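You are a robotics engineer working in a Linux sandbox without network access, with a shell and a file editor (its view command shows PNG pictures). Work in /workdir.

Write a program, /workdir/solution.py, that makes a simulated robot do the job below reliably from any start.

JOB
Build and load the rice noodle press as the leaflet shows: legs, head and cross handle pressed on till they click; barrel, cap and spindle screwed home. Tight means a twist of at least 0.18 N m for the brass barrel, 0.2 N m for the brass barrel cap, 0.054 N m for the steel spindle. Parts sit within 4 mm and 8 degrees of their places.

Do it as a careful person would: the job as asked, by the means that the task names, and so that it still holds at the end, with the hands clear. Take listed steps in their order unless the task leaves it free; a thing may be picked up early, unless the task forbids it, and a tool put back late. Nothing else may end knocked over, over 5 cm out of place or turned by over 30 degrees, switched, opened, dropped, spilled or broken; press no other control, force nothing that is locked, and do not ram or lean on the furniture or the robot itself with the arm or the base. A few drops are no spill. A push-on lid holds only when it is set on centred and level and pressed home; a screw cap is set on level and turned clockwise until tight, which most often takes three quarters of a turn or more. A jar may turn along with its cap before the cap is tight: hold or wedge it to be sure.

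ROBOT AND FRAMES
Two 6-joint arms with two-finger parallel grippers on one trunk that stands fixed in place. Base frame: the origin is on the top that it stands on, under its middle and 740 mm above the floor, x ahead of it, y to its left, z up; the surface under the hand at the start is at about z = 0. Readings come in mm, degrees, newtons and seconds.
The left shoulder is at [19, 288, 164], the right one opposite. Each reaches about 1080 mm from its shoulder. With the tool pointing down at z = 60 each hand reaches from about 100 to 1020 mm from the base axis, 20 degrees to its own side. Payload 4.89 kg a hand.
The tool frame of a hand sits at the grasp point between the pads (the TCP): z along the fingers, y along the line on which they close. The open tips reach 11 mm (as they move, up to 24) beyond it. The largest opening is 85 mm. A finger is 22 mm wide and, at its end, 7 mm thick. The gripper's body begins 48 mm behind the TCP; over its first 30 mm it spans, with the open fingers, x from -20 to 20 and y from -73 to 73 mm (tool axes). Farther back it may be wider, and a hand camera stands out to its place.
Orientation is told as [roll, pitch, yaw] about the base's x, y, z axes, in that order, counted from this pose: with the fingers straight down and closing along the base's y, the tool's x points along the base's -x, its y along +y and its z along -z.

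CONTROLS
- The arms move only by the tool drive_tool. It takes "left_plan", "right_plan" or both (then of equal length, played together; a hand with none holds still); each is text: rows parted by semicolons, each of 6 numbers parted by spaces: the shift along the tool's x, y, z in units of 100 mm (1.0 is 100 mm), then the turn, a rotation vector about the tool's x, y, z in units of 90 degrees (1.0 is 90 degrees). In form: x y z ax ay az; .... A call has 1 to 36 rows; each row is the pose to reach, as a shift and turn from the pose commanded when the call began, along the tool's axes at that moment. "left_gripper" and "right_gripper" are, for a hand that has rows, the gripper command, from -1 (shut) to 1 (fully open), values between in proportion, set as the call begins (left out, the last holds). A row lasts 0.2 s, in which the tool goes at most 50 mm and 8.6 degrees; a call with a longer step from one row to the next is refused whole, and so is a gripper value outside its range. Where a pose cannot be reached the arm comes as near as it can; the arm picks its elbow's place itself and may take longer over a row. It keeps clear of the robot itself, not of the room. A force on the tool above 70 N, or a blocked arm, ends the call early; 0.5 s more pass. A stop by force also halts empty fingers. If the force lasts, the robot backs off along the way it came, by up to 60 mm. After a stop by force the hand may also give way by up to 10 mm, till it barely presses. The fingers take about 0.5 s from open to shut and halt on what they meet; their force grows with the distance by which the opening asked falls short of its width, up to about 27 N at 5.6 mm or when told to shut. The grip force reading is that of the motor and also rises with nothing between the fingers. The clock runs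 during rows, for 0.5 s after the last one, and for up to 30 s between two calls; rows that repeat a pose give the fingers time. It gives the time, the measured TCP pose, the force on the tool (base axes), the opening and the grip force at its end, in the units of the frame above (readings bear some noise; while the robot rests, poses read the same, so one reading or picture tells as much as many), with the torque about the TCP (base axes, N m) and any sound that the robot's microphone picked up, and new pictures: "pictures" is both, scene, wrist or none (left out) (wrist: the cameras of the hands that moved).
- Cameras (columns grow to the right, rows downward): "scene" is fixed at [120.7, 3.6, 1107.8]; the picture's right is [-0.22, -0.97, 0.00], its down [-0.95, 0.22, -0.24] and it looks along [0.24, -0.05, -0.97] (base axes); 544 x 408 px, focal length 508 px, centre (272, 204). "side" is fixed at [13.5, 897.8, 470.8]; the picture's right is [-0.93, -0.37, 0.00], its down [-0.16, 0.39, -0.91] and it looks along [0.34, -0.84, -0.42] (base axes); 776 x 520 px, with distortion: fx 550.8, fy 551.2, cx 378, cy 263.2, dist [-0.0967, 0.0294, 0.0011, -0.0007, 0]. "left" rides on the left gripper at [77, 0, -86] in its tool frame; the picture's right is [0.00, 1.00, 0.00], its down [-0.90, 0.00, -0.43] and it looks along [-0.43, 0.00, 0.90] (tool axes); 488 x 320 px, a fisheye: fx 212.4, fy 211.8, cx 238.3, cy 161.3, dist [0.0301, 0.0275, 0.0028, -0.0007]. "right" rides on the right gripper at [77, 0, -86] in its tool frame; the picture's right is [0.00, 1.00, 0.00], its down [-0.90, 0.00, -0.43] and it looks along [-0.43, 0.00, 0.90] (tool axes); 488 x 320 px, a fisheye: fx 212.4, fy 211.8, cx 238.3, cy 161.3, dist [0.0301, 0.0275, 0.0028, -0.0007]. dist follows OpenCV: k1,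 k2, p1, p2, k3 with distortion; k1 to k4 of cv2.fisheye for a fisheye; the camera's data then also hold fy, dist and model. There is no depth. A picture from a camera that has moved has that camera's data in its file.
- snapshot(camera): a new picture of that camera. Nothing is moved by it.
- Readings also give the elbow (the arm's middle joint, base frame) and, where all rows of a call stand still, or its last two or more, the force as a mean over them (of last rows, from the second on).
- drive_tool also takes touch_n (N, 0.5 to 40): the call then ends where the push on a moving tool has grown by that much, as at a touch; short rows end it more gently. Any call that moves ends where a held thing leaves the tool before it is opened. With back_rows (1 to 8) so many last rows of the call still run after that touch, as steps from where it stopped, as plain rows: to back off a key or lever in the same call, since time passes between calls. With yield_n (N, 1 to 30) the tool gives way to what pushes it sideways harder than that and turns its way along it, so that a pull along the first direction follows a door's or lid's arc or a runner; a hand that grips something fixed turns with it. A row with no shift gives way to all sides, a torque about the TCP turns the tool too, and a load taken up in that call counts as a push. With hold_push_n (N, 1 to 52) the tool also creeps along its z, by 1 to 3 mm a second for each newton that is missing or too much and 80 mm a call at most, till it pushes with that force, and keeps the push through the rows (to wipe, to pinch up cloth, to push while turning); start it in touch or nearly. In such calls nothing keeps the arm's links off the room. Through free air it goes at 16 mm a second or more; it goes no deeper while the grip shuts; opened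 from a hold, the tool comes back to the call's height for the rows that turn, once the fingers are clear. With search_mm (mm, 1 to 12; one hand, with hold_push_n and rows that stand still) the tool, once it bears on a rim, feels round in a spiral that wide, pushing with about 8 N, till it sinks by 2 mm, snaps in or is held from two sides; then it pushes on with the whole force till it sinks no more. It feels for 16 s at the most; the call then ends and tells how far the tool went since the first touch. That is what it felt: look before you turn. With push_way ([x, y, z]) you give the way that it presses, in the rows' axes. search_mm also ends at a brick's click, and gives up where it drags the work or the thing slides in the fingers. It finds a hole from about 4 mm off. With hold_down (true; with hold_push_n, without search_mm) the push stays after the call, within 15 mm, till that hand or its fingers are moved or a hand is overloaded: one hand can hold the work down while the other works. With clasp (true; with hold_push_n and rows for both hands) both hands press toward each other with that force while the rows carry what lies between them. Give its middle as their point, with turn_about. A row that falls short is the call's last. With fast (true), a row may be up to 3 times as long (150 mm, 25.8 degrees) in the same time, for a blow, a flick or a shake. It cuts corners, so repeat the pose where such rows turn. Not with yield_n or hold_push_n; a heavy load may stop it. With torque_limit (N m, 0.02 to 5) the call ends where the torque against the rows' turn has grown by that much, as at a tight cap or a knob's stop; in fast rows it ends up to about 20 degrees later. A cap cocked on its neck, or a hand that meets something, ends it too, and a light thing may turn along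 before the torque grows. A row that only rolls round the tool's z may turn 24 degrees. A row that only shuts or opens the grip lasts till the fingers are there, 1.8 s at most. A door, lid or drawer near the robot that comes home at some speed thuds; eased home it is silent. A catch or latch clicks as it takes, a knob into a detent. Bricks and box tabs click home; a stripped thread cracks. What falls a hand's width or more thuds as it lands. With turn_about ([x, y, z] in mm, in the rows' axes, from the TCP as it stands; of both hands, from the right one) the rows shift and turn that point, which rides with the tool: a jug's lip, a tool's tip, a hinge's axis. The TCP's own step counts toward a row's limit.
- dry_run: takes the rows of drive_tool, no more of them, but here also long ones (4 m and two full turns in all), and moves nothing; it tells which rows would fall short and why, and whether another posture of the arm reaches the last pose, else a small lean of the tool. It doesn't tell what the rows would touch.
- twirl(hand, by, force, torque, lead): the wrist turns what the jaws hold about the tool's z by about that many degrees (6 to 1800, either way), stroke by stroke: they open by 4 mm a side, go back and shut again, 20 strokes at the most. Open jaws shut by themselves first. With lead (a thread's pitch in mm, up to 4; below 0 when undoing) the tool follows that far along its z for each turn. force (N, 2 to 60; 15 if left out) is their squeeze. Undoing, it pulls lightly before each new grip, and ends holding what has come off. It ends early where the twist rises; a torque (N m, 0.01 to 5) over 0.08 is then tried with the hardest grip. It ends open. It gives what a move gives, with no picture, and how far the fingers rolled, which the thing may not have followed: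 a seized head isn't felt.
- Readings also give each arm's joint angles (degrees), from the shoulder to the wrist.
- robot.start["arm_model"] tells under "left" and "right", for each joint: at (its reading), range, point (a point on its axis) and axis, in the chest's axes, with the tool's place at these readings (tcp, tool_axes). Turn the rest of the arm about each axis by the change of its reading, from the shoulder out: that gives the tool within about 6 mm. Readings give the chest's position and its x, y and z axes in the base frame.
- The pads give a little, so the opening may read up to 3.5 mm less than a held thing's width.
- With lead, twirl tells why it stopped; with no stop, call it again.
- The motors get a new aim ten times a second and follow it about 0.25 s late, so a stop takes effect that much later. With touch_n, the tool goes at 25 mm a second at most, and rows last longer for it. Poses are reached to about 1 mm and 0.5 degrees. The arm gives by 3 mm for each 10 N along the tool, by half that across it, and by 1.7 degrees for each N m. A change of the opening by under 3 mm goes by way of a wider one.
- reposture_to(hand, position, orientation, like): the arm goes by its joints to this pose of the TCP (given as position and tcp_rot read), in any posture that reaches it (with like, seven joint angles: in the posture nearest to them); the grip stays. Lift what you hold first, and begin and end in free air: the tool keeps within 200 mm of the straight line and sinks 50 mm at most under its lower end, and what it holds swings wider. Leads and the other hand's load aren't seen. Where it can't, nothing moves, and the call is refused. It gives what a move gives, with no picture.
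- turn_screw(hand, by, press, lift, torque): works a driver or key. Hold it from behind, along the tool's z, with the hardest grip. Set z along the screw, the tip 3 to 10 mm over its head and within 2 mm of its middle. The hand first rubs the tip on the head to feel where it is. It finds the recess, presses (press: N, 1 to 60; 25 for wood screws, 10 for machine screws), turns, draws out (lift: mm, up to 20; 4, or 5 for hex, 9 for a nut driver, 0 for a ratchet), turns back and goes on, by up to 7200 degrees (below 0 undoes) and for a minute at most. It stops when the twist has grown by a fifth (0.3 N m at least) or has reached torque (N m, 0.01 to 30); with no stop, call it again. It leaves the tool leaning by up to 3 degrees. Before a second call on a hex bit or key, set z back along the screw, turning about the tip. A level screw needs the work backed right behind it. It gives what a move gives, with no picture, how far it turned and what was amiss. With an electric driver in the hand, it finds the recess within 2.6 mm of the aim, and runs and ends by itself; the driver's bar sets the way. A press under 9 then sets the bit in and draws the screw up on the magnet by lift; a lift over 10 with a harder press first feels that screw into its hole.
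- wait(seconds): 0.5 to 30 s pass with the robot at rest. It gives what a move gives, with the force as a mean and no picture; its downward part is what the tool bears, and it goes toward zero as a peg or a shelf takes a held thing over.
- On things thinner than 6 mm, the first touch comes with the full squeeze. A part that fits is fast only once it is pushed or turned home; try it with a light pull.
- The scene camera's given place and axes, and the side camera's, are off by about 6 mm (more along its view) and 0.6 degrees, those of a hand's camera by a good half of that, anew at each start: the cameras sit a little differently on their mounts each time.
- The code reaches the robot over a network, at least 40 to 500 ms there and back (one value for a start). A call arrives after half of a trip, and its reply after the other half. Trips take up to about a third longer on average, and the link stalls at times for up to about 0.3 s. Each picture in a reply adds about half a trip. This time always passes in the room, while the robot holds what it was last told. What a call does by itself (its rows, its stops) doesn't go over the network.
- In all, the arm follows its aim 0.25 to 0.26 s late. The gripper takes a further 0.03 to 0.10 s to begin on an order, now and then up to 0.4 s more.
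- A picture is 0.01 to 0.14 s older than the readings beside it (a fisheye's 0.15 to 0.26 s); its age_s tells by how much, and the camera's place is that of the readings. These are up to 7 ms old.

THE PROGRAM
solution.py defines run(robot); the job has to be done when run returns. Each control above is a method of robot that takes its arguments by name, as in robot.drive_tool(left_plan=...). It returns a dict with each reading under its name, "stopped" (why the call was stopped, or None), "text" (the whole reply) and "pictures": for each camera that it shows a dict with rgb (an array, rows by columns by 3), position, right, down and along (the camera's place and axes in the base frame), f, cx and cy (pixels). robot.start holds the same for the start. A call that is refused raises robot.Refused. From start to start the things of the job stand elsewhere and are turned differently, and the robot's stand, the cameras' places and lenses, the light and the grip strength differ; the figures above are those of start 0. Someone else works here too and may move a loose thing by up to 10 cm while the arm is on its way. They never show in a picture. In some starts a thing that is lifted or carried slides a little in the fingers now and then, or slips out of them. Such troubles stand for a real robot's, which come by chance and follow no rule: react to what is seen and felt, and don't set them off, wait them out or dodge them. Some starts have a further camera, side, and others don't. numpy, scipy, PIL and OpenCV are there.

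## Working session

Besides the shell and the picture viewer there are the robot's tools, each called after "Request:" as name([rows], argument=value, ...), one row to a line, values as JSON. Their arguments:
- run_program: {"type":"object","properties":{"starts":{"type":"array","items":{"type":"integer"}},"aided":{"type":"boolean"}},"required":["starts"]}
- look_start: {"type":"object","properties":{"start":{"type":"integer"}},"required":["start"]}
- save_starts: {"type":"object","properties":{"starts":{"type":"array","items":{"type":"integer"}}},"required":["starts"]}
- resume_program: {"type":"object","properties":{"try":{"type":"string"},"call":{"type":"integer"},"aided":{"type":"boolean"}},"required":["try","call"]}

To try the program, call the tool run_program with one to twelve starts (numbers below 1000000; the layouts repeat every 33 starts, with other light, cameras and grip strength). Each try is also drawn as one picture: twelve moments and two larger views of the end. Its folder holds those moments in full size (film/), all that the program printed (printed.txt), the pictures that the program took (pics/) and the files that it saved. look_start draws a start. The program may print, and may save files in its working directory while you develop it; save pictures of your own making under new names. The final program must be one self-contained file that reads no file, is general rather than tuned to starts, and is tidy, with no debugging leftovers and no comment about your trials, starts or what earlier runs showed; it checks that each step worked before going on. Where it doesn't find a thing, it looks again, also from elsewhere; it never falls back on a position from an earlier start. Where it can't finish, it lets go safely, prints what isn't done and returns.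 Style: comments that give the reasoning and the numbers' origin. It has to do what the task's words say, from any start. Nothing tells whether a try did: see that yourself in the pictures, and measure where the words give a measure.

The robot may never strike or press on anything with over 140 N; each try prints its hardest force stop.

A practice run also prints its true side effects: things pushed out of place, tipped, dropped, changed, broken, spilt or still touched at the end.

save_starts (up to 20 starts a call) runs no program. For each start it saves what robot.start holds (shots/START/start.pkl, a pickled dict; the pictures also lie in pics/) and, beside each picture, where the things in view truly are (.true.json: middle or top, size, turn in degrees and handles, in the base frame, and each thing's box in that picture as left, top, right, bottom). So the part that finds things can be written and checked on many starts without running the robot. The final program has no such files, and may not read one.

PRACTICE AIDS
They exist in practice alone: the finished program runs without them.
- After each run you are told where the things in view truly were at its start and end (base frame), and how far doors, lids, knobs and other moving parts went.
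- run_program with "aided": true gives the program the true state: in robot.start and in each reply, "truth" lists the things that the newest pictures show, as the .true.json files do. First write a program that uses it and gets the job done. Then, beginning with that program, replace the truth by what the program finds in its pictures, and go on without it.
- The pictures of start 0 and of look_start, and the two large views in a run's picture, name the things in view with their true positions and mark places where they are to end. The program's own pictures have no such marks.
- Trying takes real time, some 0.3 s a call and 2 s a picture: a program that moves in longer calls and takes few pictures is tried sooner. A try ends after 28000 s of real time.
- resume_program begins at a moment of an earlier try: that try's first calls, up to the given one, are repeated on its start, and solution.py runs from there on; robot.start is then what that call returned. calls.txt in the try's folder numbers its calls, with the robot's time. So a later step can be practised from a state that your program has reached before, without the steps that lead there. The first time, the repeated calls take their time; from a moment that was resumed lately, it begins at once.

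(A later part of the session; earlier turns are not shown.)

```bash
cd /workdir; sed -n 262,420p src/s6_job.py
```

```text
        for sinks, swings in (((0,), (0,)), ((0, 12, 24, 36), range(-45, 46, 15))):
            trials = [Thing(thing.kind, moved(thing.pose, pivot, np.r_[-sink * axis, swing * closing]))
                      for sink in sinks if sink < 0.6 * thing.high[2] for swing in swings]
            for trial in sorted(trials, key=lambda trial: -slide(trial, [view], others, steps))[:3]:
                fitted(trial, (4, 0.3, 5, nod, 8, 3 * spin))
                if trial.score > max(FAIR_SCORE, 1.25 * firm.score + 0.1) and trial.weight > best.weight:
                    best = trial
            if best.score > POOR_SCORE:
                break
        thing.pose, thing.score = best.pose, best.score
        arm.hold = inverse(arm.pose) @ best.pose
        return best.score > NO_SCORE


# ---------------------------------------------------------------------------------- the job

STROKE = 174.0


def caught_poses(thing, place):
    """The poses, other than its place, in which a part that was let go may rest on the press."""
    poses = [moved(pose, thing.centre, np.r_[0, 0, 0, lean]) for pose in (place, thing.pose)
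             for lean in (0 * Z, *15 * heading(np.arange(0, 360, 60)))]
    if thing.kind in SUNK:  # wedged aslant in its mate's mouth
        poses += [shift(*place[:2, 3], PARTS[thing.kind].rim + 5) @ turn(45 * way) @ shift(-thing.high / 2 * Z)
                  for way in heading(np.arange(0, 360, 30))]
    return poses


class Job(Bench):
    goes = 0  # how many goes at the present part have failed

    def seats(self, name):
        """The poses on the base that the part may take."""
        part = PARTS[kind_of(name)]
        # The leaflet shows the handle square to the line from the middle to one leg.
        frame = SOCKETS[LEGS.index(name)] if name in LEGS else turn(90 * Z * (name == "handle"))
        return [frame @ shift(0, 0, part.seat) @ turn(yaw * Z) for yaw in range(0, 360, part.symmetry)]

    def plan(self, name, shunned):
        """A move into the press; failing that, to a free spot where the part is handier.
        Returns the plan, or None, and whether it leads into the press."""
        thing = self.things[name]
        ends = [thing.pose]
        if thing.kind in REVERSIBLE:
            ends = [end for end in (thing.pose, end_over_end(thing)) if end[2, 2] > -0.5]
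        for in_press in (True, False):
            for thing.pose in ends:
                seats = [self.things["base"].pose @ seat for seat in self.seats(name)]
                for places in [seats] if in_press else handier_places(self.room, name):
                    plan = plan_move(self.arms, name, places, in_press, shunned)
                    if plan.arm:
                        return plan, in_press
        return None, False

    def shove(self, name):
        """Pushes a part that can't be grasped where it is into the open."""
        arm, start, end = plan_shove(self.arms, name)
        arm.travel(start @ shift(0, 0, -HOVER), 0)
        if arm.line(start, 0.15, touch_n=5)["arrived"]:
            arm.line(end, 0.07, touch_n=8)
        arm.back_off(50)
        self.doubted.add(name)

    def take(self, name):
        """Picks the part up and returns the plan that it is held for."""
        shunned, kind = [], kind_of(name)
        for _ in range(10):
            self.clear_doubts()
            if not self.things[name].inspected and (self.things[name].play is LOOSE or name in self.fallen):
                self.inspect(name)
                continue
            plan, in_press = self.plan(name, shunned)
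            if plan is None:
                self.shove(name)
                continue
            arm, grasp = plan.arm, grasp_pose(kind, plan.grasp)
            planned = self.things[name].pose @ grasp
            width = BAR_WIDTH if plan.grasp.hold in BAR_HOLDS else PARTS[kind].width
            try:
                arm.travel(planned @ shift(0, 0, -HOVER), width + GAPE)
            except Blocked:
                shunned.append((arm.side, plan.grasp.tilt))
                continue
            view = arm.look()
            self.confirm(name, view)
            self.check_neighbours(name, view)
            tool = self.things[name].pose @ grasp
            if self.doubted or gap(tool, planned) > 8 or np.isinf(pick_costs(arm, name, [tool])[0]):
                continue
            if self.grip(arm, tool, width):
                arm.load, arm.hold, arm.width = name, inverse(grasp), width
                self.things[name].views = []
                self.lift(arm)
                return plan, in_press
            arm.set_opening(width + GAPE)
            arm.back_off()
            shunned.append((arm.side, plan.grasp.tilt))
            self.doubted.add(name)
        raise Trouble(f"the {name} could not be picked up")

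    def grip(self, arm, tool, width):
        """Comes down round a part, feeling for anything in the way, and shuts the fingers."""
        arm.line(tool @ shift(0, 0, -HOVER + 15), 0.5, rest=0)
        if not arm.line(tool, 0.15, touch_n=6)["arrived"]:
            return False
        arm.settle(tool)
        arm.set_opening(0)
        return self.holds(arm, width)

    def lift(self, arm):
        """A part that lies against an arm's foot would catch on it, so it is drawn 20 mm clear."""
        rims = self.things[arm.load].surface(4.0)
        foot = SHOULDER * MIRROR["left" if rims[0, 1] > 0 else "right"]
        outward = min((rims - foot) * (X + Y), key=np.linalg.norm)
        aside = unit(outward) * max(0, FOOT_RADIUS + 20 - np.linalg.norm(outward))
        arm.line(shift((5 if aside.any() else 20) * Z + aside) @ arm.aim, 0.2, rest=0)
        arm.line(shift(0, 0, 70) @ arm.aim, 0.5)
        self.check_hold(arm)

    def holds(self, arm, width):
        # Empty fingers read 0.2 mm, the dish's wall 4; the pads give by up to 3.5 mm.
        return abs(arm.opening - width) < 3.5 if width else 1.2 < arm.opening < 8

    def check_hold(self, arm):
        if not self.holds(arm, arm.width):
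            raise Slipped(f"the {arm.load} has slipped out of the fingers")

    def let_go(self, arm):
        arm.load = None
        arm.set_opening(arm.width + (GAPE if arm.width == 0 else 10))
        arm.back_off()

    def bring(self, arm, name, seat):
        """Carries the part to just over its mate; returns the tool's pose with the part seated."""
        part = PARTS[kind_of(name)]
        for _ in range(4):
            planned = self.things["base"].pose @ seat @ inverse(arm.hold)
            arm.travel(shift(0, 0, part.rim - part.seat + 45) @ planned)
            self.check_hold(arm)
            view = arm.look()
            if not self.fit_load(arm, view) and self.goes < 2:
                raise Trouble(f"the {name} is not in the fingers as it was taken")
            self.confirm("base", view)
            self.clear_doubts()
            base = self.things["base"].pose
            seated = base @ seat @ inverse(arm.hold)
            if gap(seated, planned) < 8 and turn_between(seated, planned) < 8:
                near = shift(0, 0, part.rim - part.seat + 5) @ seated
                arm.line(shift(0, 0, 12) @ near, 0.3, rest=0)
                if arm.line(near, 0.1, touch_n=4)["arrived"]:
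                    arm.settle(near, 0.45)
                return seated
            seats = self.seats(name)
            costs = place_costs(arm, name, [base @ other for other in seats], inverse(arm.hold), True)
            if np.isinf(costs).all():
                raise Trouble(f"the {name} can't be put in as it is held")
            seat = seats[np.argmin(costs + [0.2 * turn_between(seat, other) for other in seats])]
        raise Trouble("the press is not where it was seen")
```

```bash
cd /workdir; cat src/s4_motion.py
```

```text
# ---------------------------------------------------------------------------------- the room

# The camera mast between the arms, as capsules: foot, plate, pole.
MAST = [((0, 0, 0), (0, 0, 40), 52), ((-85, 0, 100), (52, 0, 100), 32),
        ((0, 0, 105), (-180, 0, 850), 20)]
BACK_WALL, SHELF_FRONT, SHELF_UNDER = 730.0, 400.0, 650.0
LEAFLET_TOP = 265.0
SAFE_HEIGHT = 95.0  # over the tallest loose part: the legs in their holders reach 86


class Room:
    """What the arms have to keep clear of. Until they are seen, walls and leaflet count as near."""

    def __init__(self):
        self.right_edge, self.left_edge = -520.0, 620.0
        self.things = {}

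    def fixed_distance(self, points):
        x, y, z = np.moveaxis(points, -1, 0)
        # A wall stands just behind the table's right edge; on the left lies another's work.
        distance = np.minimum(y - self.right_edge + 10, BACK_WALL - x)
        distance = np.minimum(distance, np.maximum(self.left_edge + 70 - y,
                                                   z - np.where(x > 440, LEAFLET_TOP, 130)))
        distance = np.minimum(distance, np.maximum(SHELF_FRONT - x, SHELF_UNDER - z))
        for start, end, radius in MAST:
            mast = capsule_distance(points, np.array(start, float), np.array(end, float), radius)
            distance = np.minimum(distance, mast - 8)
        leaflet = self.things.get("leaflet")
        pose, half_width = (leaflet.pose, 210) if leaflet else (shift(460, 0, 0), 400)
        x, y, z = np.moveaxis(apply(inverse(pose), points), -1, 0)
        slope = np.radians(LEAFLET_SLOPE)
        easel = np.maximum(np.maximum(z * np.cos(slope) - x * np.sin(slope), z - LEAFLET_TOP),
                           np.abs(y) - half_width)
        return np.minimum(distance, easel + 8)

    def thing_distance(self, points, radii, skip=()):
        """How far each row of spheres stays from the table and the things on it."""
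        distance = points[..., 2] - radii
        for name, thing in self.things.items():
            near = np.linalg.norm(points - thing.centre, axis=-1) < thing.radius + radii + 40
            if name not in skip and name != "leaflet" and near.any():
                sizes = np.broadcast_to(radii, near.shape)[near]
                distance[near] = np.minimum(distance[near],
                                            thing.distance(points[near], sizes + 30) - sizes)
        return distance.min(1)


# ---------------------------------------------------------------------------------- moving

ROW_MM, ROW_DEGREES, ROWS = 45.0, 8.0, 36  # just under what one row and one call may hold
CAMERA_PLACE = np.array([77.0, 0.0, -86.0])  # in the tool frame
SIGHT = np.array([-0.36, 0.0, 0.933])  # a line of sight well clear of the fingers
# The controller halts the hand some way off the robot; by dry_run, these margins to the foot,
# column, shoulder, upper arm and forearm, and to the other arm, keep out of that zone.
OWN_MARGINS, OTHER_MARGIN = {0: 28, 1: 37, 2: 27, 3: 35, 5: 15}, 37
PARK = solve_arm("right", tool_pose([290, -400, 540]))  # high, and short of the shelf


class Arm:
    """One arm: its readings, its commanded pose and moves that keep clear of the room."""

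    def __init__(self, robot, side, room, readings):
        self.robot, self.side, self.room, self.readings = robot, side, room, readings
        self.other = None
        self.camera = Camera()
        self.aim = self.pose
        self.load = None  # the name of the part in the fingers
        self.hold, self.width = np.eye(4), 0.0  # its pose in the tool frame, and between the pads
        self.random = np.random.default_rng(0)

    def read(self, name):
        return self.readings[f"{self.side}_{name}"]

    @property
    def pose(self):
        return tool_pose(self.read("position"), *self.read("tcp_rot"))

    @property
    def joints(self):
        return np.delete(self.read("joint angles"), 2)  # the third reading is no joint

    @property
    def opening(self):
        return float(np.clip(self.read("grip_width"), 0, FULL_OPEN))

    @property
    def parked(self):
        return np.abs(self.joints - PARK)[:5].max() < 3

    @property
    def downward(self):
        return [round(float(v), 4) for v in -self.aim[2, :3]]

    def twist(self, worth):
        """The torque that holds back a clockwise turn. One reading is off by 0.03 N m, so one that
        is worth knowing is taken three times."""
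        twists = [self.read("torque")[2]]
        while len(twists) < 3 and np.mean(twists) > max(worth, 0.06):
            twists.append(self.call("wait", seconds=0.5)[f"{self.side}_torque"][2])
        return np.mean(twists)

    def call(self, control, **arguments):
        """Calls a control and keeps its readings. Joints snap as they take and pop as they give,
        so the sounds tell how many of them hold: "clicked"."""
        try:
            reply = getattr(self.robot, control)(**arguments)
        except self.robot.Refused as refusal:
            raise Blocked(f"a call is refused ({refusal})") from refusal
        self.readings.update(reply)
        heard = " ".join(line for line in reply["text"].splitlines() if line.startswith("heard"))
        for sound in re.findall("snap|pop", heard):
            self.readings["clicked"] = max(0, self.readings["clicked"] + (1 if sound == "snap" else -1))
        if self.load:
            self.room.things[self.load].pose = self.pose @ self.hold
        return reply

    def look(self):
        picture = self.call("snapshot", camera=self.side)["pictures"][self.side]
        spheres = []
        for arm in (self, self.other):
            hand = hand_spheres(arm.opening) + (0, 0, 0, 1.5)
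            hand = hand[hand[:, 0] < 50] if arm is self else hand
            centres, radii = link_spheres(chain(arm.side, arm.joints)[1][:6 if arm is self else 9])
            spheres += [np.c_[apply(arm.pose, hand[:, :3]), hand[:, 3]], np.c_[centres[0], radii]]
        return View(picture, self.camera, np.vstack(spheres))

    def look_from(self, pose):
        """A view from the pose, or from as near to it as the arm gets."""
        with contextlib.suppress(Blocked):
            self.travel(pose, None if self.load else FULL_OPEN)
        return self.look()

    def clearance(self, joints, opening=None, skip=(), planning=False):
        """For each row of joints: the slack left over the margins to robot and room, the
        distance to the things, and the height. Plans count on the other arm being parked."""
        tool, links = chain(self.side, joints)
        hand = hand_spheres(self.opening if opening is None else opening)
        if self.load and not planning:
            load = Thing(self.room.things[self.load].kind, self.hold).surface(14.0)
            hand = np.vstack([hand, np.c_[load, np.ones(len(load))]])
        centres, radii = link_spheres(links[2:])
        carried = np.einsum("nij,kj->nki", tool[:, :3, :3], hand[:, :3]) + tool[:, None, :3, 3]
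        centres, radii = np.concatenate([centres, carried], 1), np.r_[radii, hand[:, 3]]
        slack = (self.room.fixed_distance(centres) - radii).min(1) - 12
        for link, margin in OWN_MARGINS.items():
            start, end, radius = links[link]
            count = len(hand) + 5 * (link < 5)  # with the last wrist housing, which ends the links
            apart = capsule_distance(centres[:, -count:], start[:, None], end[:, None], radius)
            slack = np.minimum(slack, (apart - radii[-count:]).min(1) - margin)
        tool, others = chain(self.other.side, PARK if planning else self.other.joints)
        others = [(a[0], b[0], r) for a, b, r in others]
        others.append((apply(tool[0], (0, 0, -80)), apply(tool[0], (0, 0, -30)), 95))
        for start, end, radius in others:
            apart = capsule_distance(centres, start, end, radius) - radii
            slack = np.minimum(slack, apart.min(1) - OTHER_MARGIN)
        # The larger a sphere, the rougher it stands for the real shape.
        things = self.room.thing_distance(centres, 1.15 * radii - 0.5, (self.load, *skip))
        return slack, things, (centres[..., 2] - radii).min(1)

    def route(self, goal, opening):
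        """Joint angles along a free way to the goal: the shortest through a net of random poses,
        whose links are checked only as they are needed."""
        start = self.joints
        slack, things, height = self.clearance(np.array([start, goal]), opening)
        least = (min(0, slack.min()) - 1, min(25, 0.8 * things.min() - 1),
                 min(SAFE_HEIGHT, height.min() - 2))

        def between(a, b, step):
            return np.linspace(a, b, int(np.abs(b - a).max() / step) + 2)

        def clear(rows):
            return np.all([v >= b for v, b in zip(self.clearance(rows, opening), least)], 0)

        def free(a, b):
            return all(clear(between(a, b, step)).all() for step in (12, 2))

        if free(start, goal):
            return between(start, goal, 0.5)
        ends = chain(self.side, np.array([start, goal]))[0]
        vias = [solve_arm(self.side, shift(0, 0, up) @ end @ shift(0, 0, -back))
                for end in ends for up, back in ((40, 0), (100, 0), (0, 50), (50, 50), (-150, 0))]
        for k in range(300):
            place = blend(*ends, self.random.uniform())[:3, 3] + 50 * Z
            place = place if k % 2 else (300, place[1], 260)  # the middle of the free room
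            vias.append(solve_arm(self.side, tool_pose(place + self.random.normal(0, 70, 3),
                                                       *self.random.normal(0, 14, 2))))
            if vias[-1] is not None:
                vias[-1][5] = start[5] + (goal[5] - start[5]) * self.random.uniform()
        vias = np.array([start] + [via for via in vias if via is not None])
        nodes = np.vstack([start, goal, vias[1:][clear(vias)[1:]][:90]])
        # Long links are seldom free, so they count for more; each corner costs a little too.
        lengths = np.linalg.norm((nodes[:, None] - nodes) * (1, 1, 1, 0.6, 0.6, 0.3), axis=-1)
        lengths, checked = lengths + lengths ** 2 / 200 + 6, set()
        for _ in range(500):
            before = csgraph.dijkstra(lengths, indices=1, return_predecessors=True)[1]
            if before[0] < 0:
                break
            way = [0]
            while way[-1] != 1:
                way.append(before[way[-1]])
            for a, b in zip(way, way[1:]):
                if (a, b) not in checked and not free(nodes[a], nodes[b]):
                    lengths[a, b] = lengths[b, a] = np.inf
                    break
                checked.add((a, b))
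            else:
                return np.vstack([between(nodes[a], nodes[b], 0.5) for a, b in zip(way, way[1:])])
        raise Blocked(f"the {self.side} arm finds no free way")

    def drive(self, poses, opening=None, **options):
        """One call of drive_tool through the poses; keeps track of the commanded pose."""
        steps = [inverse(self.aim) @ pose for pose in poses]
        rows = [np.r_[step[:3, 3] / 100, turn_of(step) / 90] for step in steps]
        options[f"{self.side}_plan"] = "; ".join(" ".join(f"{v:.5f}" for v in r) for r in rows)
        if opening is not None:
            options[f"{self.side}_gripper"] = float(np.clip(opening / FULL_OPEN * 2 - 1, -1, 1))
        reply = self.call("drive_tool", **options)
        astray = gap(self.pose, poses[-1]) > 7 + 0.3 * np.linalg.norm(self.read("contact_force")) \
            or turn_between(self.pose, poses[-1]) > 3 \
            or "out of reach" in reply["text"]
        reply["arrived"] = not (reply["stopped"] or astray)
        self.aim = poses[-1] if reply["arrived"] and "hold_push_n" not in options else self.pose
        if "left the tool" in reply["text"] and self.load:
            raise Slipped(f"the {self.load} has slipped out of the fingers")
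        return reply

    def play(self, path, speed=1.0, rest=1, opening=None, **options):
        """Drives along a finely sampled path of poses, easing in and out."""
        steps = [max(gap(a, b) / ROW_MM, turn_between(a, b) / ROW_DEGREES)
                 for a, b in zip(path, path[1:])]
        done = np.r_[0, np.cumsum(steps)] + 1e-9 * np.arange(len(path))
        count = 1
        while True:
            k = np.arange(count)
            sizes = speed * np.minimum(1, np.minimum((k + 1) / 3, (count - k) / 4))
            if sizes.sum() >= done[-1]:
                break
            count += 1
        marks = np.interp(np.cumsum(sizes) / sizes.sum() * done[-1], done, np.arange(len(path)))
        lows = np.minimum(marks.astype(int), len(path) - 2)
        poses = [blend(path[low], path[low + 1], mark - low) for low, mark in zip(lows, marks)]
        poses += poses[-1:] * rest
        while True:
            count = 1  # a call's rows are rotation vectors, so it turns by less than half a turn
            while count < min(ROWS, len(poses)) and turn_between(self.aim, poses[count]) < 170:
                count += 1
            reply = self.drive(poses[:count], opening, **options)
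            poses, opening = poses[count:], None
            if not poses or not reply["arrived"]:
                return reply

    def line(self, goal, speed=1.0, **options):
        return self.play([self.aim, goal], speed, **options)

    def roll(self, angle, sink=0.0):
        """Turns the tool about its own z while it goes along it; such rows may turn 24 degrees."""
        calls = int(abs(angle) / 178) + 1
        for _ in range(calls):
            shares = np.linspace(0, 1 / calls, int(abs(angle) / calls / 22) + 2)[1:]
            reply = self.drive([self.aim @ shift(share * sink * Z) @ turn(share * angle * Z)
                                for share in shares])
        return reply

    def go_to(self, joints, opening=None):
        """Goes to these joint angles through free air."""
        for _ in range(3):
            way = self.route(joints, self.opening if opening is None else max(opening, self.opening))
            path = [self.aim, *chain(self.side, way)[0][min(2, len(way) - 1):]]
            if self.play(path, rest=2, opening=opening)["arrived"]:
                return
        raise Blocked(f"the {self.side} arm is stopped on its way")

    def travel(self, goal, opening=None):
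        """Goes to a pose through free air, once the other arm is parked."""
        joints = solve_arm(self.side, goal)
        if joints is None:
            raise Blocked(f"a pose is out of the {self.side} arm's reach")
        self.other.park()
        self.go_to(joints, opening)

    def park(self):
        if not self.parked:
            self.go_to(PARK)

    def settle(self, goal, within=0.6):
        """The joints stick by a few mm after a move; small nudges take that out. The height
        matters half as much as the rest."""
        for _ in range(3):
            miss = inverse(self.pose) @ goal
            off = np.linalg.norm((goal - self.pose)[:3, 3] * (1, 1, 0.5))
            if off < within and np.linalg.norm(turn_of(miss)) < 0.6:
                break
            nudge = blend(np.eye(4), miss, 0.7)
            if np.linalg.norm(turn_of(miss)) < 0.45:
                nudge[:3, :3] = np.eye(3)
            self.line(self.aim @ nudge, 0.1, rest=0)

    def set_opening(self, opening):
        return self.drive([self.aim], opening)

    def back_off(self, distance=70.0):
        """Draws the hand back along its fingers, as far as that is free."""
        for share in (1, 0.7, 0.4):
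            goal = self.aim @ shift(0, 0, -share * distance)
            joints = solve_arm(self.side, goal)
            if joints is not None and self.clearance(joints)[0][0] > -3:
                return self.line(goal, 0.4, rest=2)
        return self.line(shift(0, 0, 0.6 * distance) @ self.aim, 0.4, rest=2)

    def viewpoint(self, target, seen_from, distance, along):
        """The cost and the tool pose of a look at the target: along a given line, or else from a
        direction well apart from those in seen_from."""
        choices = []
        for yaw, pitch in itertools.product(range(0, 360, 20), (0, 15, 30, 45, -15, -30)):
            pose = tool_pose(np.zeros(3), 0, pitch, yaw)
            sight = pose[:3, :3] @ SIGHT
            pose[:3, 3] = target - distance * sight - pose[:3, :3] @ CAMERA_PLACE
            pose[:3, 3] -= sight * max(0, (SAFE_HEIGHT + 30 - pose[2, 3]) / -sight[2])
            joints = solve_arm(self.side, pose)
            if joints is not None:
                apart = min((angle_between(sight, old) for old in seen_from), default=45)
                cost = 12 * angle_between(sight, along) if along is not None \
                    else 8 * max(0, 36 - apart) + 4 * max(0, angle_between(sight, -Z) - 35)
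                choices.append((cost + np.abs(joints - self.joints).max() + abs(pitch), pose, joints))
        choices.sort(key=lambda choice: choice[0])
        for cost, pose, joints in choices:
            slack, things, _ = self.clearance(joints, FULL_OPEN, planning=True)
            sight = np.linspace(apply(pose, CAMERA_PLACE), target, 20)[:-3]
            links = chain(self.side, joints)[1][:4] + chain(self.other.side, PARK)[1]
            hidden = any(capsule_distance(sight, a[0], b[0], r).min() < 10 for a, b, r in links)
            if slack[0] > 8 and things[0] > 25 and not hidden \
                    and self.room.fixed_distance(sight).min() > 0 \
                    and self.room.thing_distance(sight[None], np.zeros(1))[0] > 0:
                return cost + 60 * (not self.other.parked), pose
        return np.inf, None
```

```bash
cd /workdir; cat src/s5_planning.py; cat dev/main_dev.py
```

```text
# ---------------------------------------------------------------------------------- planning

# width: between the pads. holds: heights on the part for the grip's middle, each with how far the
# tips reach past it. seat: the foot's height in the finished press; rim: where it first could
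# touch its mate. symmetry: the turns that leave it in its place (15 stands for any).
Part = namedtuple("Part", "width holds seat rim mate symmetry")
BAR_HOLDS, BAR_WIDTH = ((30, 4), (-30, 4)), 13.2  # along the handle's bar, should it lie on its side
PARTS = {
    "leg": Part(17.0, ((50, 14), (42, 6), (42, 3)), 11.0, 21.0, "base", 15),
    "dish": Part(0.0, ((14, 5), (15.5, 4)), 10.0, 13.0, "base", 15),
    "head": Part(60.4, ((17, 6),), 73.0, 80.0, "base", 120),
    "disc": Part(50.0, ((4, 2.7),), 80.0, 96.0, "head", 15),
    "barrel": Part(50.3, ((54, 10), (42, 8), (34, 4), (26, 8)), 86.0, 96.0, "head", 15),
    "dough": Part(36.4, ((26, 5), (21, 4), (17, 3)), 86.0, 154.0, "barrel", 15),
    "piston": Part(40.4, ((20, 6), (17, 4), (13, 3)), 120.0, 154.0, "barrel", 15),
    "cap": Part(59.8, ((8, 5), (9.5, 3.5), (11.3, 2.5)), 145.5, 154.0, "barrel", 15),
    "spindle": Part(22.8, ((47, 6), (47, 3.5)), 147.0, 167.5, "cap", 15),
    "handle": Part(22.0, ((9, 6), *BAR_HOLDS), 201.0, 211.0, "spindle", 60),
}
# pitch in mm; turns from where it begins to where it is home; tight: the job's figure in N m;
# squeeze: by how many mm the fingers are told to shut past the part. At 4.8 N for each mm they
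# slip at about twice the job's figure, which spares the thread.
Thread = namedtuple("Thread", "pitch turns tight squeeze")
THREADS = {"barrel": Thread(2.0, 3, 0.18, 4.5), "cap": Thread(2.0, 3, 0.2, 8.0),
           "spindle": Thread(5.0, 4, 0.054, 3.7)}
REVERSIBLE = ("disc", "dough", "piston")  # alike at both ends
CLICKERS = ("leg", "head", "handle")
SUNK = ("disc", "dough", "piston")  # their seats lie deeper in the press than the fingers can go
DISH_WALL = 34.0  # its slope from the upright; it is too wide for the hand and is pinched there
GAPE, HOVER, SHOVE, FIRST_STROKE = 16.0, 70.0, 45.0, 72.0

Grasp = namedtuple("Grasp", "hold azimuth tilt flip")
Plan = namedtuple("Plan", "arm grasp place cost")


def grasp_pose(kind, grasp):
    """The tool's pose in the part's frame: closing square to the axis, tilted about that line."""
    height, bite = grasp.hold
    frame = turn(grasp.azimuth * Z) @ shift(0, 0, height)
    if grasp.hold in BAR_HOLDS:
        frame = shift(0, 0, 9) @ turn(90 * Y) @ frame
    if kind == "dish":
        frame = frame @ shift(0, 33.5 + height * np.tan(np.radians(DISH_WALL)), 0) @ turn(-DISH_WALL * X)
    return frame @ turn(grasp.tilt * Y) @ DOWN @ turn(grasp.flip * Z) \
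        @ shift(0, 0, bite - tip_reach(PARTS[kind].width))


def let_go_height(kind, tool):
    """How high the part's foot is when it is let go in the press; tool is in the part's frame."""
    part = PARTS[kind]
    if kind in SUNK:
        hand = hand_spheres(part.width)
        return part.rim + 1 - (apply(tool, hand[:, :3])[:, 2] - hand[:, 3]).min()
    return part.seat + (THREADS[kind].pitch * THREADS[kind].turns if kind in THREADS else 0)


def ways_cost(arm, ways, opening, skip=(), margin=2.0):
    """A cost for each list of tool poses: infinite if one is out of reach or touches something,
    and growing as the hand comes near things, the room or the joints' ends."""
    costs, solved = np.full(len(ways), np.inf), {}
    for k, way in enumerate(ways):
        rows = list(itertools.takewhile(lambda row: row is not None,
                                        (solve_arm(arm.side, pose) for pose in way)))
        if len(rows) == len(way) and np.abs(np.diff(rows, axis=0)).max(initial=0) < 60:
            solved[k] = rows
    if solved:
        rows = np.array(list(solved.values()))
        slack, things, _ = (value.reshape(rows.shape[:2]).min(1) for value in arm.clearance(
            rows.reshape(-1, 6), opening, skip, planning=True))
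        ends = np.minimum(rows - JOINT_LOW, JOINT_HIGH - rows).min((1, 2))
        cost = 4 * np.maximum(0, margin + 5 - things) + np.maximum(0, 12 - slack) \
            + 2 * np.maximum(0, 8 - ends) + 0.02 * np.abs(rows[:, 0, 5])
        costs[list(solved)] = np.where((slack > 1) & (things > margin), cost, np.inf)
    return costs


def pick_costs(arm, name, tools):
    """Coming down open round the part, shutting, and lifting it."""
    width = PARTS[arm.room.things[name].kind].width
    costs = ways_cost(arm, [[tool @ shift(0, 0, -back) for back in (0, 15, 35, HOVER)]
                            for tool in tools], width + GAPE)
    if name == "head":  # the fingers must not meet a spoke as they shut
        costs[np.isinf(ways_cost(arm, [[tool] for tool in tools], width + 6))] = np.inf
    free = np.flatnonzero(np.isfinite(costs))
    lifts = [[shift(0, 0, up) @ tools[k] for up in (0, 40, 90)] for k in free]
    costs[free] = np.maximum(costs[free], ways_cost(arm, lifts, width, (name,), 1.5))
    return costs


def place_costs(arm, name, places, tool, in_press):
    """Coming down on the places with the part, opening and backing off."""
    kind, ways = arm.room.things[name].kind, []
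    for place in places:
        down = shift(0, 0, let_go_height(kind, tool) - PARTS[kind].seat if in_press else 0) @ place
        above = 50 + (PARTS[kind].rim - down[2, 3] if in_press else 0)
        ways.append([shift(0, 0, max(above, 45)) @ down @ tool, down @ tool])
        if in_press and kind == "spindle":  # only its thread holds it up, so it is started at once
            ways[-1] += [down @ turn(-share * FIRST_STROKE * Z) @ tool for share in (0.5, 1)]
        ways[-1].append(ways[-1][-1] @ shift(0, 0, -45))
    return ways_cost(arm, ways, PARTS[kind].width + 10, (name,), -1 if kind in SUNK else 0.5)


def plan_move(arms, name, places, in_press, shunned=()):
    """The cheapest arm and grasp that take the part from where it is to one of the places."""
    thing = arms[0].room.things[name]
    kind, part, best, known = thing.kind, PARTS[thing.kind], Plan(None, None, None, np.inf), {}
    options = []
    for arm, hold, tilt, flip in itertools.product(
            arms, part.holds, range(-135, 136, 15), (0, 180) if kind == "dish" else (0,)):
        reach = np.linalg.norm(thing.centre - SHOULDER * MIRROR[arm.side])
        cost = 60 + abs(abs(tilt) - 90) if hold in BAR_HOLDS else abs(tilt) + 8 * part.holds.index(hold)
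        cost += max(0, reach - 450) / 15
        options.append((cost + 40 * shunned.count((arm.side, tilt)), arm, hold, tilt, flip))
    for cost, arm, hold, tilt, flip in sorted(options, key=lambda option: option[0]):
        if cost >= best.cost:
            break
        grasps = [Grasp(hold, azimuth, tilt, flip)
                  for azimuth in range(0, 360, 180 if kind == "handle" and hold not in BAR_HOLDS else 15)]
        if in_press and (abs(tilt) > 90 or kind in SUNK and part.rim + (4 if kind == "disc" else -4)
                         < let_go_height(kind, grasp_pose(kind, grasps[0]))):
            continue
        tools = [thing.pose @ grasp_pose(kind, grasp) for grasp in grasps]
        picks = cost + pick_costs(arm, name, tools)
        picks += [0.2 * angle_between(tool[:3, 2], -Z) for tool in tools]
        for k in np.argsort(picks):
            if picks[k] >= best.cost:
                break
            tool = grasp_pose(kind, grasps[k])
            keys = [(arm.side, hold, *np.rint(4 * (place @ tool)[:3].ravel())) for place in places]
            new = [j for j, key in enumerate(keys) if key not in known]
            known.update(zip([keys[j] for j in new],
                             place_costs(arm, name, [places[j] for j in new], tool, in_press)))
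            totals = [picks[k] + known[key] + 0.02 * turn_between(tools[k], place @ tool)
                      for key, place in zip(keys, places)]
            if min(totals) < best.cost:
                best = Plan(arm, grasps[k], places[np.argmin(totals)], min(totals))
    return best


def handy_spot(thing):
    """The nearest point of the line along which both hands can lean any way."""
    return np.array([360, np.clip(thing.centre[1], -220, 220), 0])


def free_spots(room, name):
    """Level places on the table or a board with room for the part and the hand, handiest first."""
    thing = room.things[name]
    spots = np.array(list(itertools.product(range(240, 500, 20), range(-400, 401, 20), (0.0, 12.0))))
    ring = np.vstack([0 * Z, heading(np.arange(0, 360, 30))])
    size = np.hypot(*thing.high[:2]) * 0.8 if tilt_of(thing.pose) < 45 else thing.radius
    under = (spots[:, None] + (size + 8) * ring).reshape(-1, 1, 3)
    level = np.abs(room.thing_distance(under + 6 * Z, np.zeros(1), (name,)) - 6) < 1
    around = spots[:, None] + np.vstack([(size + 32) * ring, size / 2 * ring])
    roomy = (room.thing_distance(around + 22 * Z, np.zeros(1), (name,)) > 9) \
        & (room.fixed_distance(around + 22 * Z).min(1) > 30)
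    spots = spots[level.reshape(len(spots), -1).all(1) & roomy]
    return spots[np.argsort(np.linalg.norm(spots - handy_spot(thing), axis=1))]


def handier_places(room, name):
    """Lists of poses for a part on free spots, the best first: upright; for one that lay on its
    top, leaning so that it falls on its foot or its side as it is let go; and as it is now."""
    thing = room.things[name]
    postures = [([np.eye(4)], 0), ([thing.pose], 0)]  # each with the room left for a finger under it
    if tilt_of(thing.pose) > 120:
        postures[1:1] = [([turn(55 * Y) @ turn(spin * Z) for spin in range(0, 360, 60)], 0),
                         ([turn(100 * X), turn(-100 * X)], 50)]
    for (poses, lift), spot in itertools.product(postures, free_spots(room, name)[:12:4]):
        parts = [Thing(thing.kind, pose) for pose in poses]
        rests = [shift(-part.centre * (X + Y) + (lift - lowest(part)) * Z) @ part.pose for part in parts]
        yield [shift(spot) @ turn(yaw * Z) @ rest for rest in rests
               for yaw in range(0, 360, 15 if len(poses) == 1 else 30)]


def pointing_poses(point, opening, lean):
    """Tool poses that have the finger tips at a point and lean by so much, any way."""
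    return [shift(point) @ turn(lean * heading(way)) @ turn(yaw * Z) @ DOWN
            @ shift(0, 0, -tip_reach(opening))
            for way in range(0, 360, 30 if lean else 360) for yaw in range(0, 360, 30)]


def plan_shove(arms, name):
    """An arm and the tool's poses before and after its shut fingers have pushed a part to where
    there is more room round it."""
    room = arms[0].room
    thing, aims = room.things[name], []
    rims, floor = thing.surface(4.0), lowest(thing)
    rings = np.vstack([size * (thing.radius + 10) * heading(np.arange(0, 360, 30)) for size in (0.7, 1, 1.3)])
    for way in heading(np.arange(0, 360, 20)):
        track = rims + np.arange(15, SHOVE + 1, 15)[:, None, None] * way + 4 * Z
        centre = thing.centre * (X + Y) + SHOVE * way
        if room.thing_distance(track, np.zeros(1), (name,)).min() > 1 \
                and room.fixed_distance(track[-1]).min() > 10 \
                and foot_distance(centre) > min(foot_distance(thing.centre), 250):
            around = centre + (floor + 6) * Z + rings
            roomy = (room.thing_distance(around[:, None], np.zeros(1), (name,)) > 5).mean()
            aims.append((np.linalg.norm(centre - handy_spot(thing)) - 500 * roomy, way))
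    for _, way in sorted(aims, key=lambda aim: aim[0]):
        behind = thing.centre * (X + Y) + way * (((rims - thing.centre) @ way).min() - 15)
        for lean, up, arm in itertools.product((0, 20, 40), (4, 9, 14), arms):
            starts = pointing_poses(behind + (floor + up) * Z, 0, lean)
            ends = [shift((SHOVE + 8) * way) @ start for start in starts]
            costs = ways_cost(arm, [[start, start @ shift(0, 0, -HOVER)] for start in starts], 0) \
                + ways_cost(arm, [[start, end, end @ shift(0, 0, -50)]
                                  for start, end in zip(starts, ends)], 0, (name,), 1.5)
            if np.isfinite(costs).any() and floor + up < rims[:, 2].max() - 1:
                return arm, starts[costs.argmin()], ends[costs.argmin()]
    raise Trouble(f"the {name} can't be got at where it is")


# ---- dev wrapper: logging only
import time as _time, pickle as _pickle, traceback as _tb
np.set_printoptions(precision=1,suppress=True,linewidth=170,legacy='1.25')
_SKIP=('clock','left_','right_','chest','left joints','right joints','taken','stops so far')
_NAME={'noodle press base':'base','noodle dish':'dish','pierced brass disc':'disc','rice dough roll':'dough','wooden piston':'piston','steel leg':'leg','three-armed press head':'head','brass barrel':'barrel','brass barrel cap':'cap','steel spindle':'spindle','cross handle':'handle','noodle press leaflet':'leaflet','press barrel board':'right board','press frame board':'left board'}
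_G={'truth':[],'views':[],'n':0,'clock':0,'snd':''}
def _log(*a):
    with open('log.txt','a') as f: f.write(' '.join(str(x) for x in a)+'\n')
def _note(*a):
    t=f'[{_G["n"]}|{_G["clock"]:.0f}] '+' '.join(str(x) for x in a); _log('*',t)
    with open('notes.txt','a') as f: f.write(t+'\n')
class _Logged:
    def __init__(s,robot): s.r=robot; s.start=robot.start; s.Refused=robot.Refused
    def __getattr__(s,name):
        def f(**a):
            _G['n']+=1
            short={k:(f'{v.count(";")+1}r[{" ".join("%.3g"%float(x) for x in v.split(";")[-1].split())}]' if k.endswith('_plan') else v) for k,v in a.items()}
            t0=_time.time()
            try: r=getattr(s.r,name)(**a)
            except Exception as e: _note('REFUSED',name,short,e); raise
            _G['clock']=r.get('clock') or _G['clock']
            if name=='snapshot': _G['truth']=r.get('truth') or []
            extra=[l[:150] for l in r.get('text','').split('\n') if not l.startswith(_SKIP)]
            _G['snd']+=''.join('+' if w=='snap' else '-' for w in re.findall('snap|pop',' '.join(l for l in r.get('text','').split('\n') if l.startswith('heard'))))
            x=[x for x in SIDES if x+'_plan' in a]
            _log(f'#{_G["n"]} t={r.get("clock")} r{_time.time()-t0:.1f}',name[:5],' '.join(f'{k}={v}' for k,v in short.items()),*[f'| {r[x+"_position"]} {r[x+"_tcp_rot"]} F{r[x+"_contact_force"]} T{r[x+"_torque"][2]} w{r[x+"_grip_width"]} f{r[x+"_finger_force"]}' for x in x],extra or '')
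            bad=[l for l in extra if any(w in l for w in('leant','blocked','out of reach','left the tool','thud','crack','above'))]
            if bad: _note('!!',bad)
            return r
        return f
def _err(th):
    c=[t for t in _G['truth'] if _NAME.get(t['name'])==th.kind]
    if not c: return ''
    def cen(t): return np.array(t['centre'])-(18*heading(t['yaw']+90) if th.kind=='head' else 0)
    t=min(c,key=lambda t:np.linalg.norm(cen(t)-th.centre)); return f'err{th.centre-cen(t)} tilt {tilt_of(th.pose):.0f}/{t["tilt"]}'
def _wrap(cls,name,after=None,before=None):
    old=getattr(cls,name)
    def new(s,*a,**k):
        b=before(s,*a,**k) if before else None
        r=old(s,*a,**k)
        if after: after(s,r,b,*a,**k)
        return r
    setattr(cls,name,new)
def _look(s,v,b):
    v.n=_G['n']; rec=dict(n=_G['n'],side=s.side,pic=dict(v.picture),tool=s.pose,opening=s.opening,depth=v.robot_depth.astype(np.float16),error=s.camera.error,table=s.camera.table,truth=_G['truth'],things={n:(t.kind,t.pose) for n,t in s.room.things.items()},load=s.load,hold=s.hold)
    with open('views.pkl','ab') as f: _pickle.dump(rec,f)
_wrap(Arm,'look',_look)
_wrap(Bench,'survey',lambda s,r,b:_note('survey',s.room.right_edge,s.room.left_edge,'doubted',s.doubted,[np.r_[a.camera.error[:3,3],turn_of(a.camera.error)] for a in s.arms],'; '.join(f'{n} {t.centre.round()} {t.score:.2f}'+(f' t{tilt_of(t.pose):.0f}' if t.play is LOOSE else '') for n,t in s.things.items())))
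_wrap(Bench,'search',lambda s,r,b,n:_note('found',n,s.things[n].centre,'%.2f'%s.things[n].score,'tilt %.0f'%tilt_of(s.things[n].pose),_err(s.things[n])),lambda s,n:_note('SEARCH',n))
_wrap(Bench,'inspect',lambda s,r,b,n:_note('inspect',n,'%.2f'%s.things[n].score,'tilt %.0f'%tilt_of(s.things[n].pose),_err(s.things[n])))
_wrap(Bench,'as_seen',lambda s,r,b,n,v:r is not None and (_note if r.score<.35 else _log)('  as_seen',n,'%.2f'%r.score,'moved %.1f'%gap(r.pose,s.things[n].pose),_err(s.things[n])))
_wrap(Bench,'confirm',lambda s,r,b,n,v:_note('confirm',n,'%.2f'%s.things[n].score,'moved %.1f'%gap(b,s.things[n].pose),_err(s.things[n])),lambda s,n,v:s.things[n].pose)
_wrap(Job,'plan',lambda s,r,b,n,sh:_note('PLAN',n,r[0].arm.side,tuple(r[0].grasp),'%.0f'%r[0].cost,'' if r[1] else 'STAGE') if r[0] else _note('SHOVE',n))
_wrap(Job,'grip',lambda s,r,b,a,t,w:r or _note('GRIP FAILED',a.opening,(inverse(t)@a.pose)[:3,3]))
_wrap(Bench,'fit_load',lambda s,r,b,a,v:_note('load','%.2f'%s.things[a.load].score,'' if r else 'UNCONFIRMED','d',(a.hold-b)[:3,3],turn_of(a.hold@inverse(b)),_err(s.things[a.load])),lambda s,a,v:a.hold)
_wrap(Job,'lower',lambda s,r,b,a,se:_note('lower',r,f'calls {_G["n"]-b} xyz',(a.pose-se)[:3,3],'clicked',s.readings['clicked']),lambda *a:_G['n'])
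_wrap(Job,'check_seated',lambda s,r,b,n,f=True:_note('seated' if r else 'NOT SEATED',n,_err(s.things[n]),'calls',_G['n']-b,'clicked',s.readings['clicked']),lambda *a:_G['n'])
_wrap(Job,'press',lambda s,r,b,p,o,f,*a:_note('press',p.round(),f,_G['snd'][b:],'->',s.readings['clicked']),lambda s,*a:len(_G['snd']))
_wrap(Job,'free_hands',None,lambda s,n,sl:_note('SLIP' if sl else 'TROUBLE',[(a.load,a.pose[:3,3]) for a in s.arms if a.load]))
_wrap(Job,'screw_home',lambda s,r,b,a,n:_note('screwed' if r else 'NOT TIGHT',n,'twists',_G.pop('tw',[]),'clicked',s.readings['clicked']))
_wrap(Arm,'twist',lambda s,r,b,w:_G.setdefault('tw',[]).append(round(float(r),2)))
_wrap(Job,'set_aside',None,lambda s,a,p=None:_note('ASIDE',a.load))
_rib=rib_offsets
def rib_offsets(b,v):
    r=list(_rib(b,v)); _note('RIBS',np.round(r,2).tolist(),b.pose[:3,2]); return r
_oldinit=Trouble.__init__
Trouble.__init__=lambda s,t:(_oldinit(s,t),_note('RAISE',t))[0]
_build=Job.build
def _b(s):
    try: _build(s); _note('DONE clicked',s.readings['clicked'])
    except Trouble: raise
    except Exception: _note('CRASH',_tb.format_exc()[-1500:]); raise
Job.build=_b
_run=run
def run(robot):
    t0=_time.time()
    try: _run(_Logged(robot))
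    except Exception: _note('CRASH',_tb.format_exc()[-1500:]); print('CRASH')
    import resource,os; _note('END real %.0f cpu %.0f rss %d'%(_time.time()-t0,_time.process_time(),resource.getrusage(0).ru_maxrss/1024),os.uname()[1])
```

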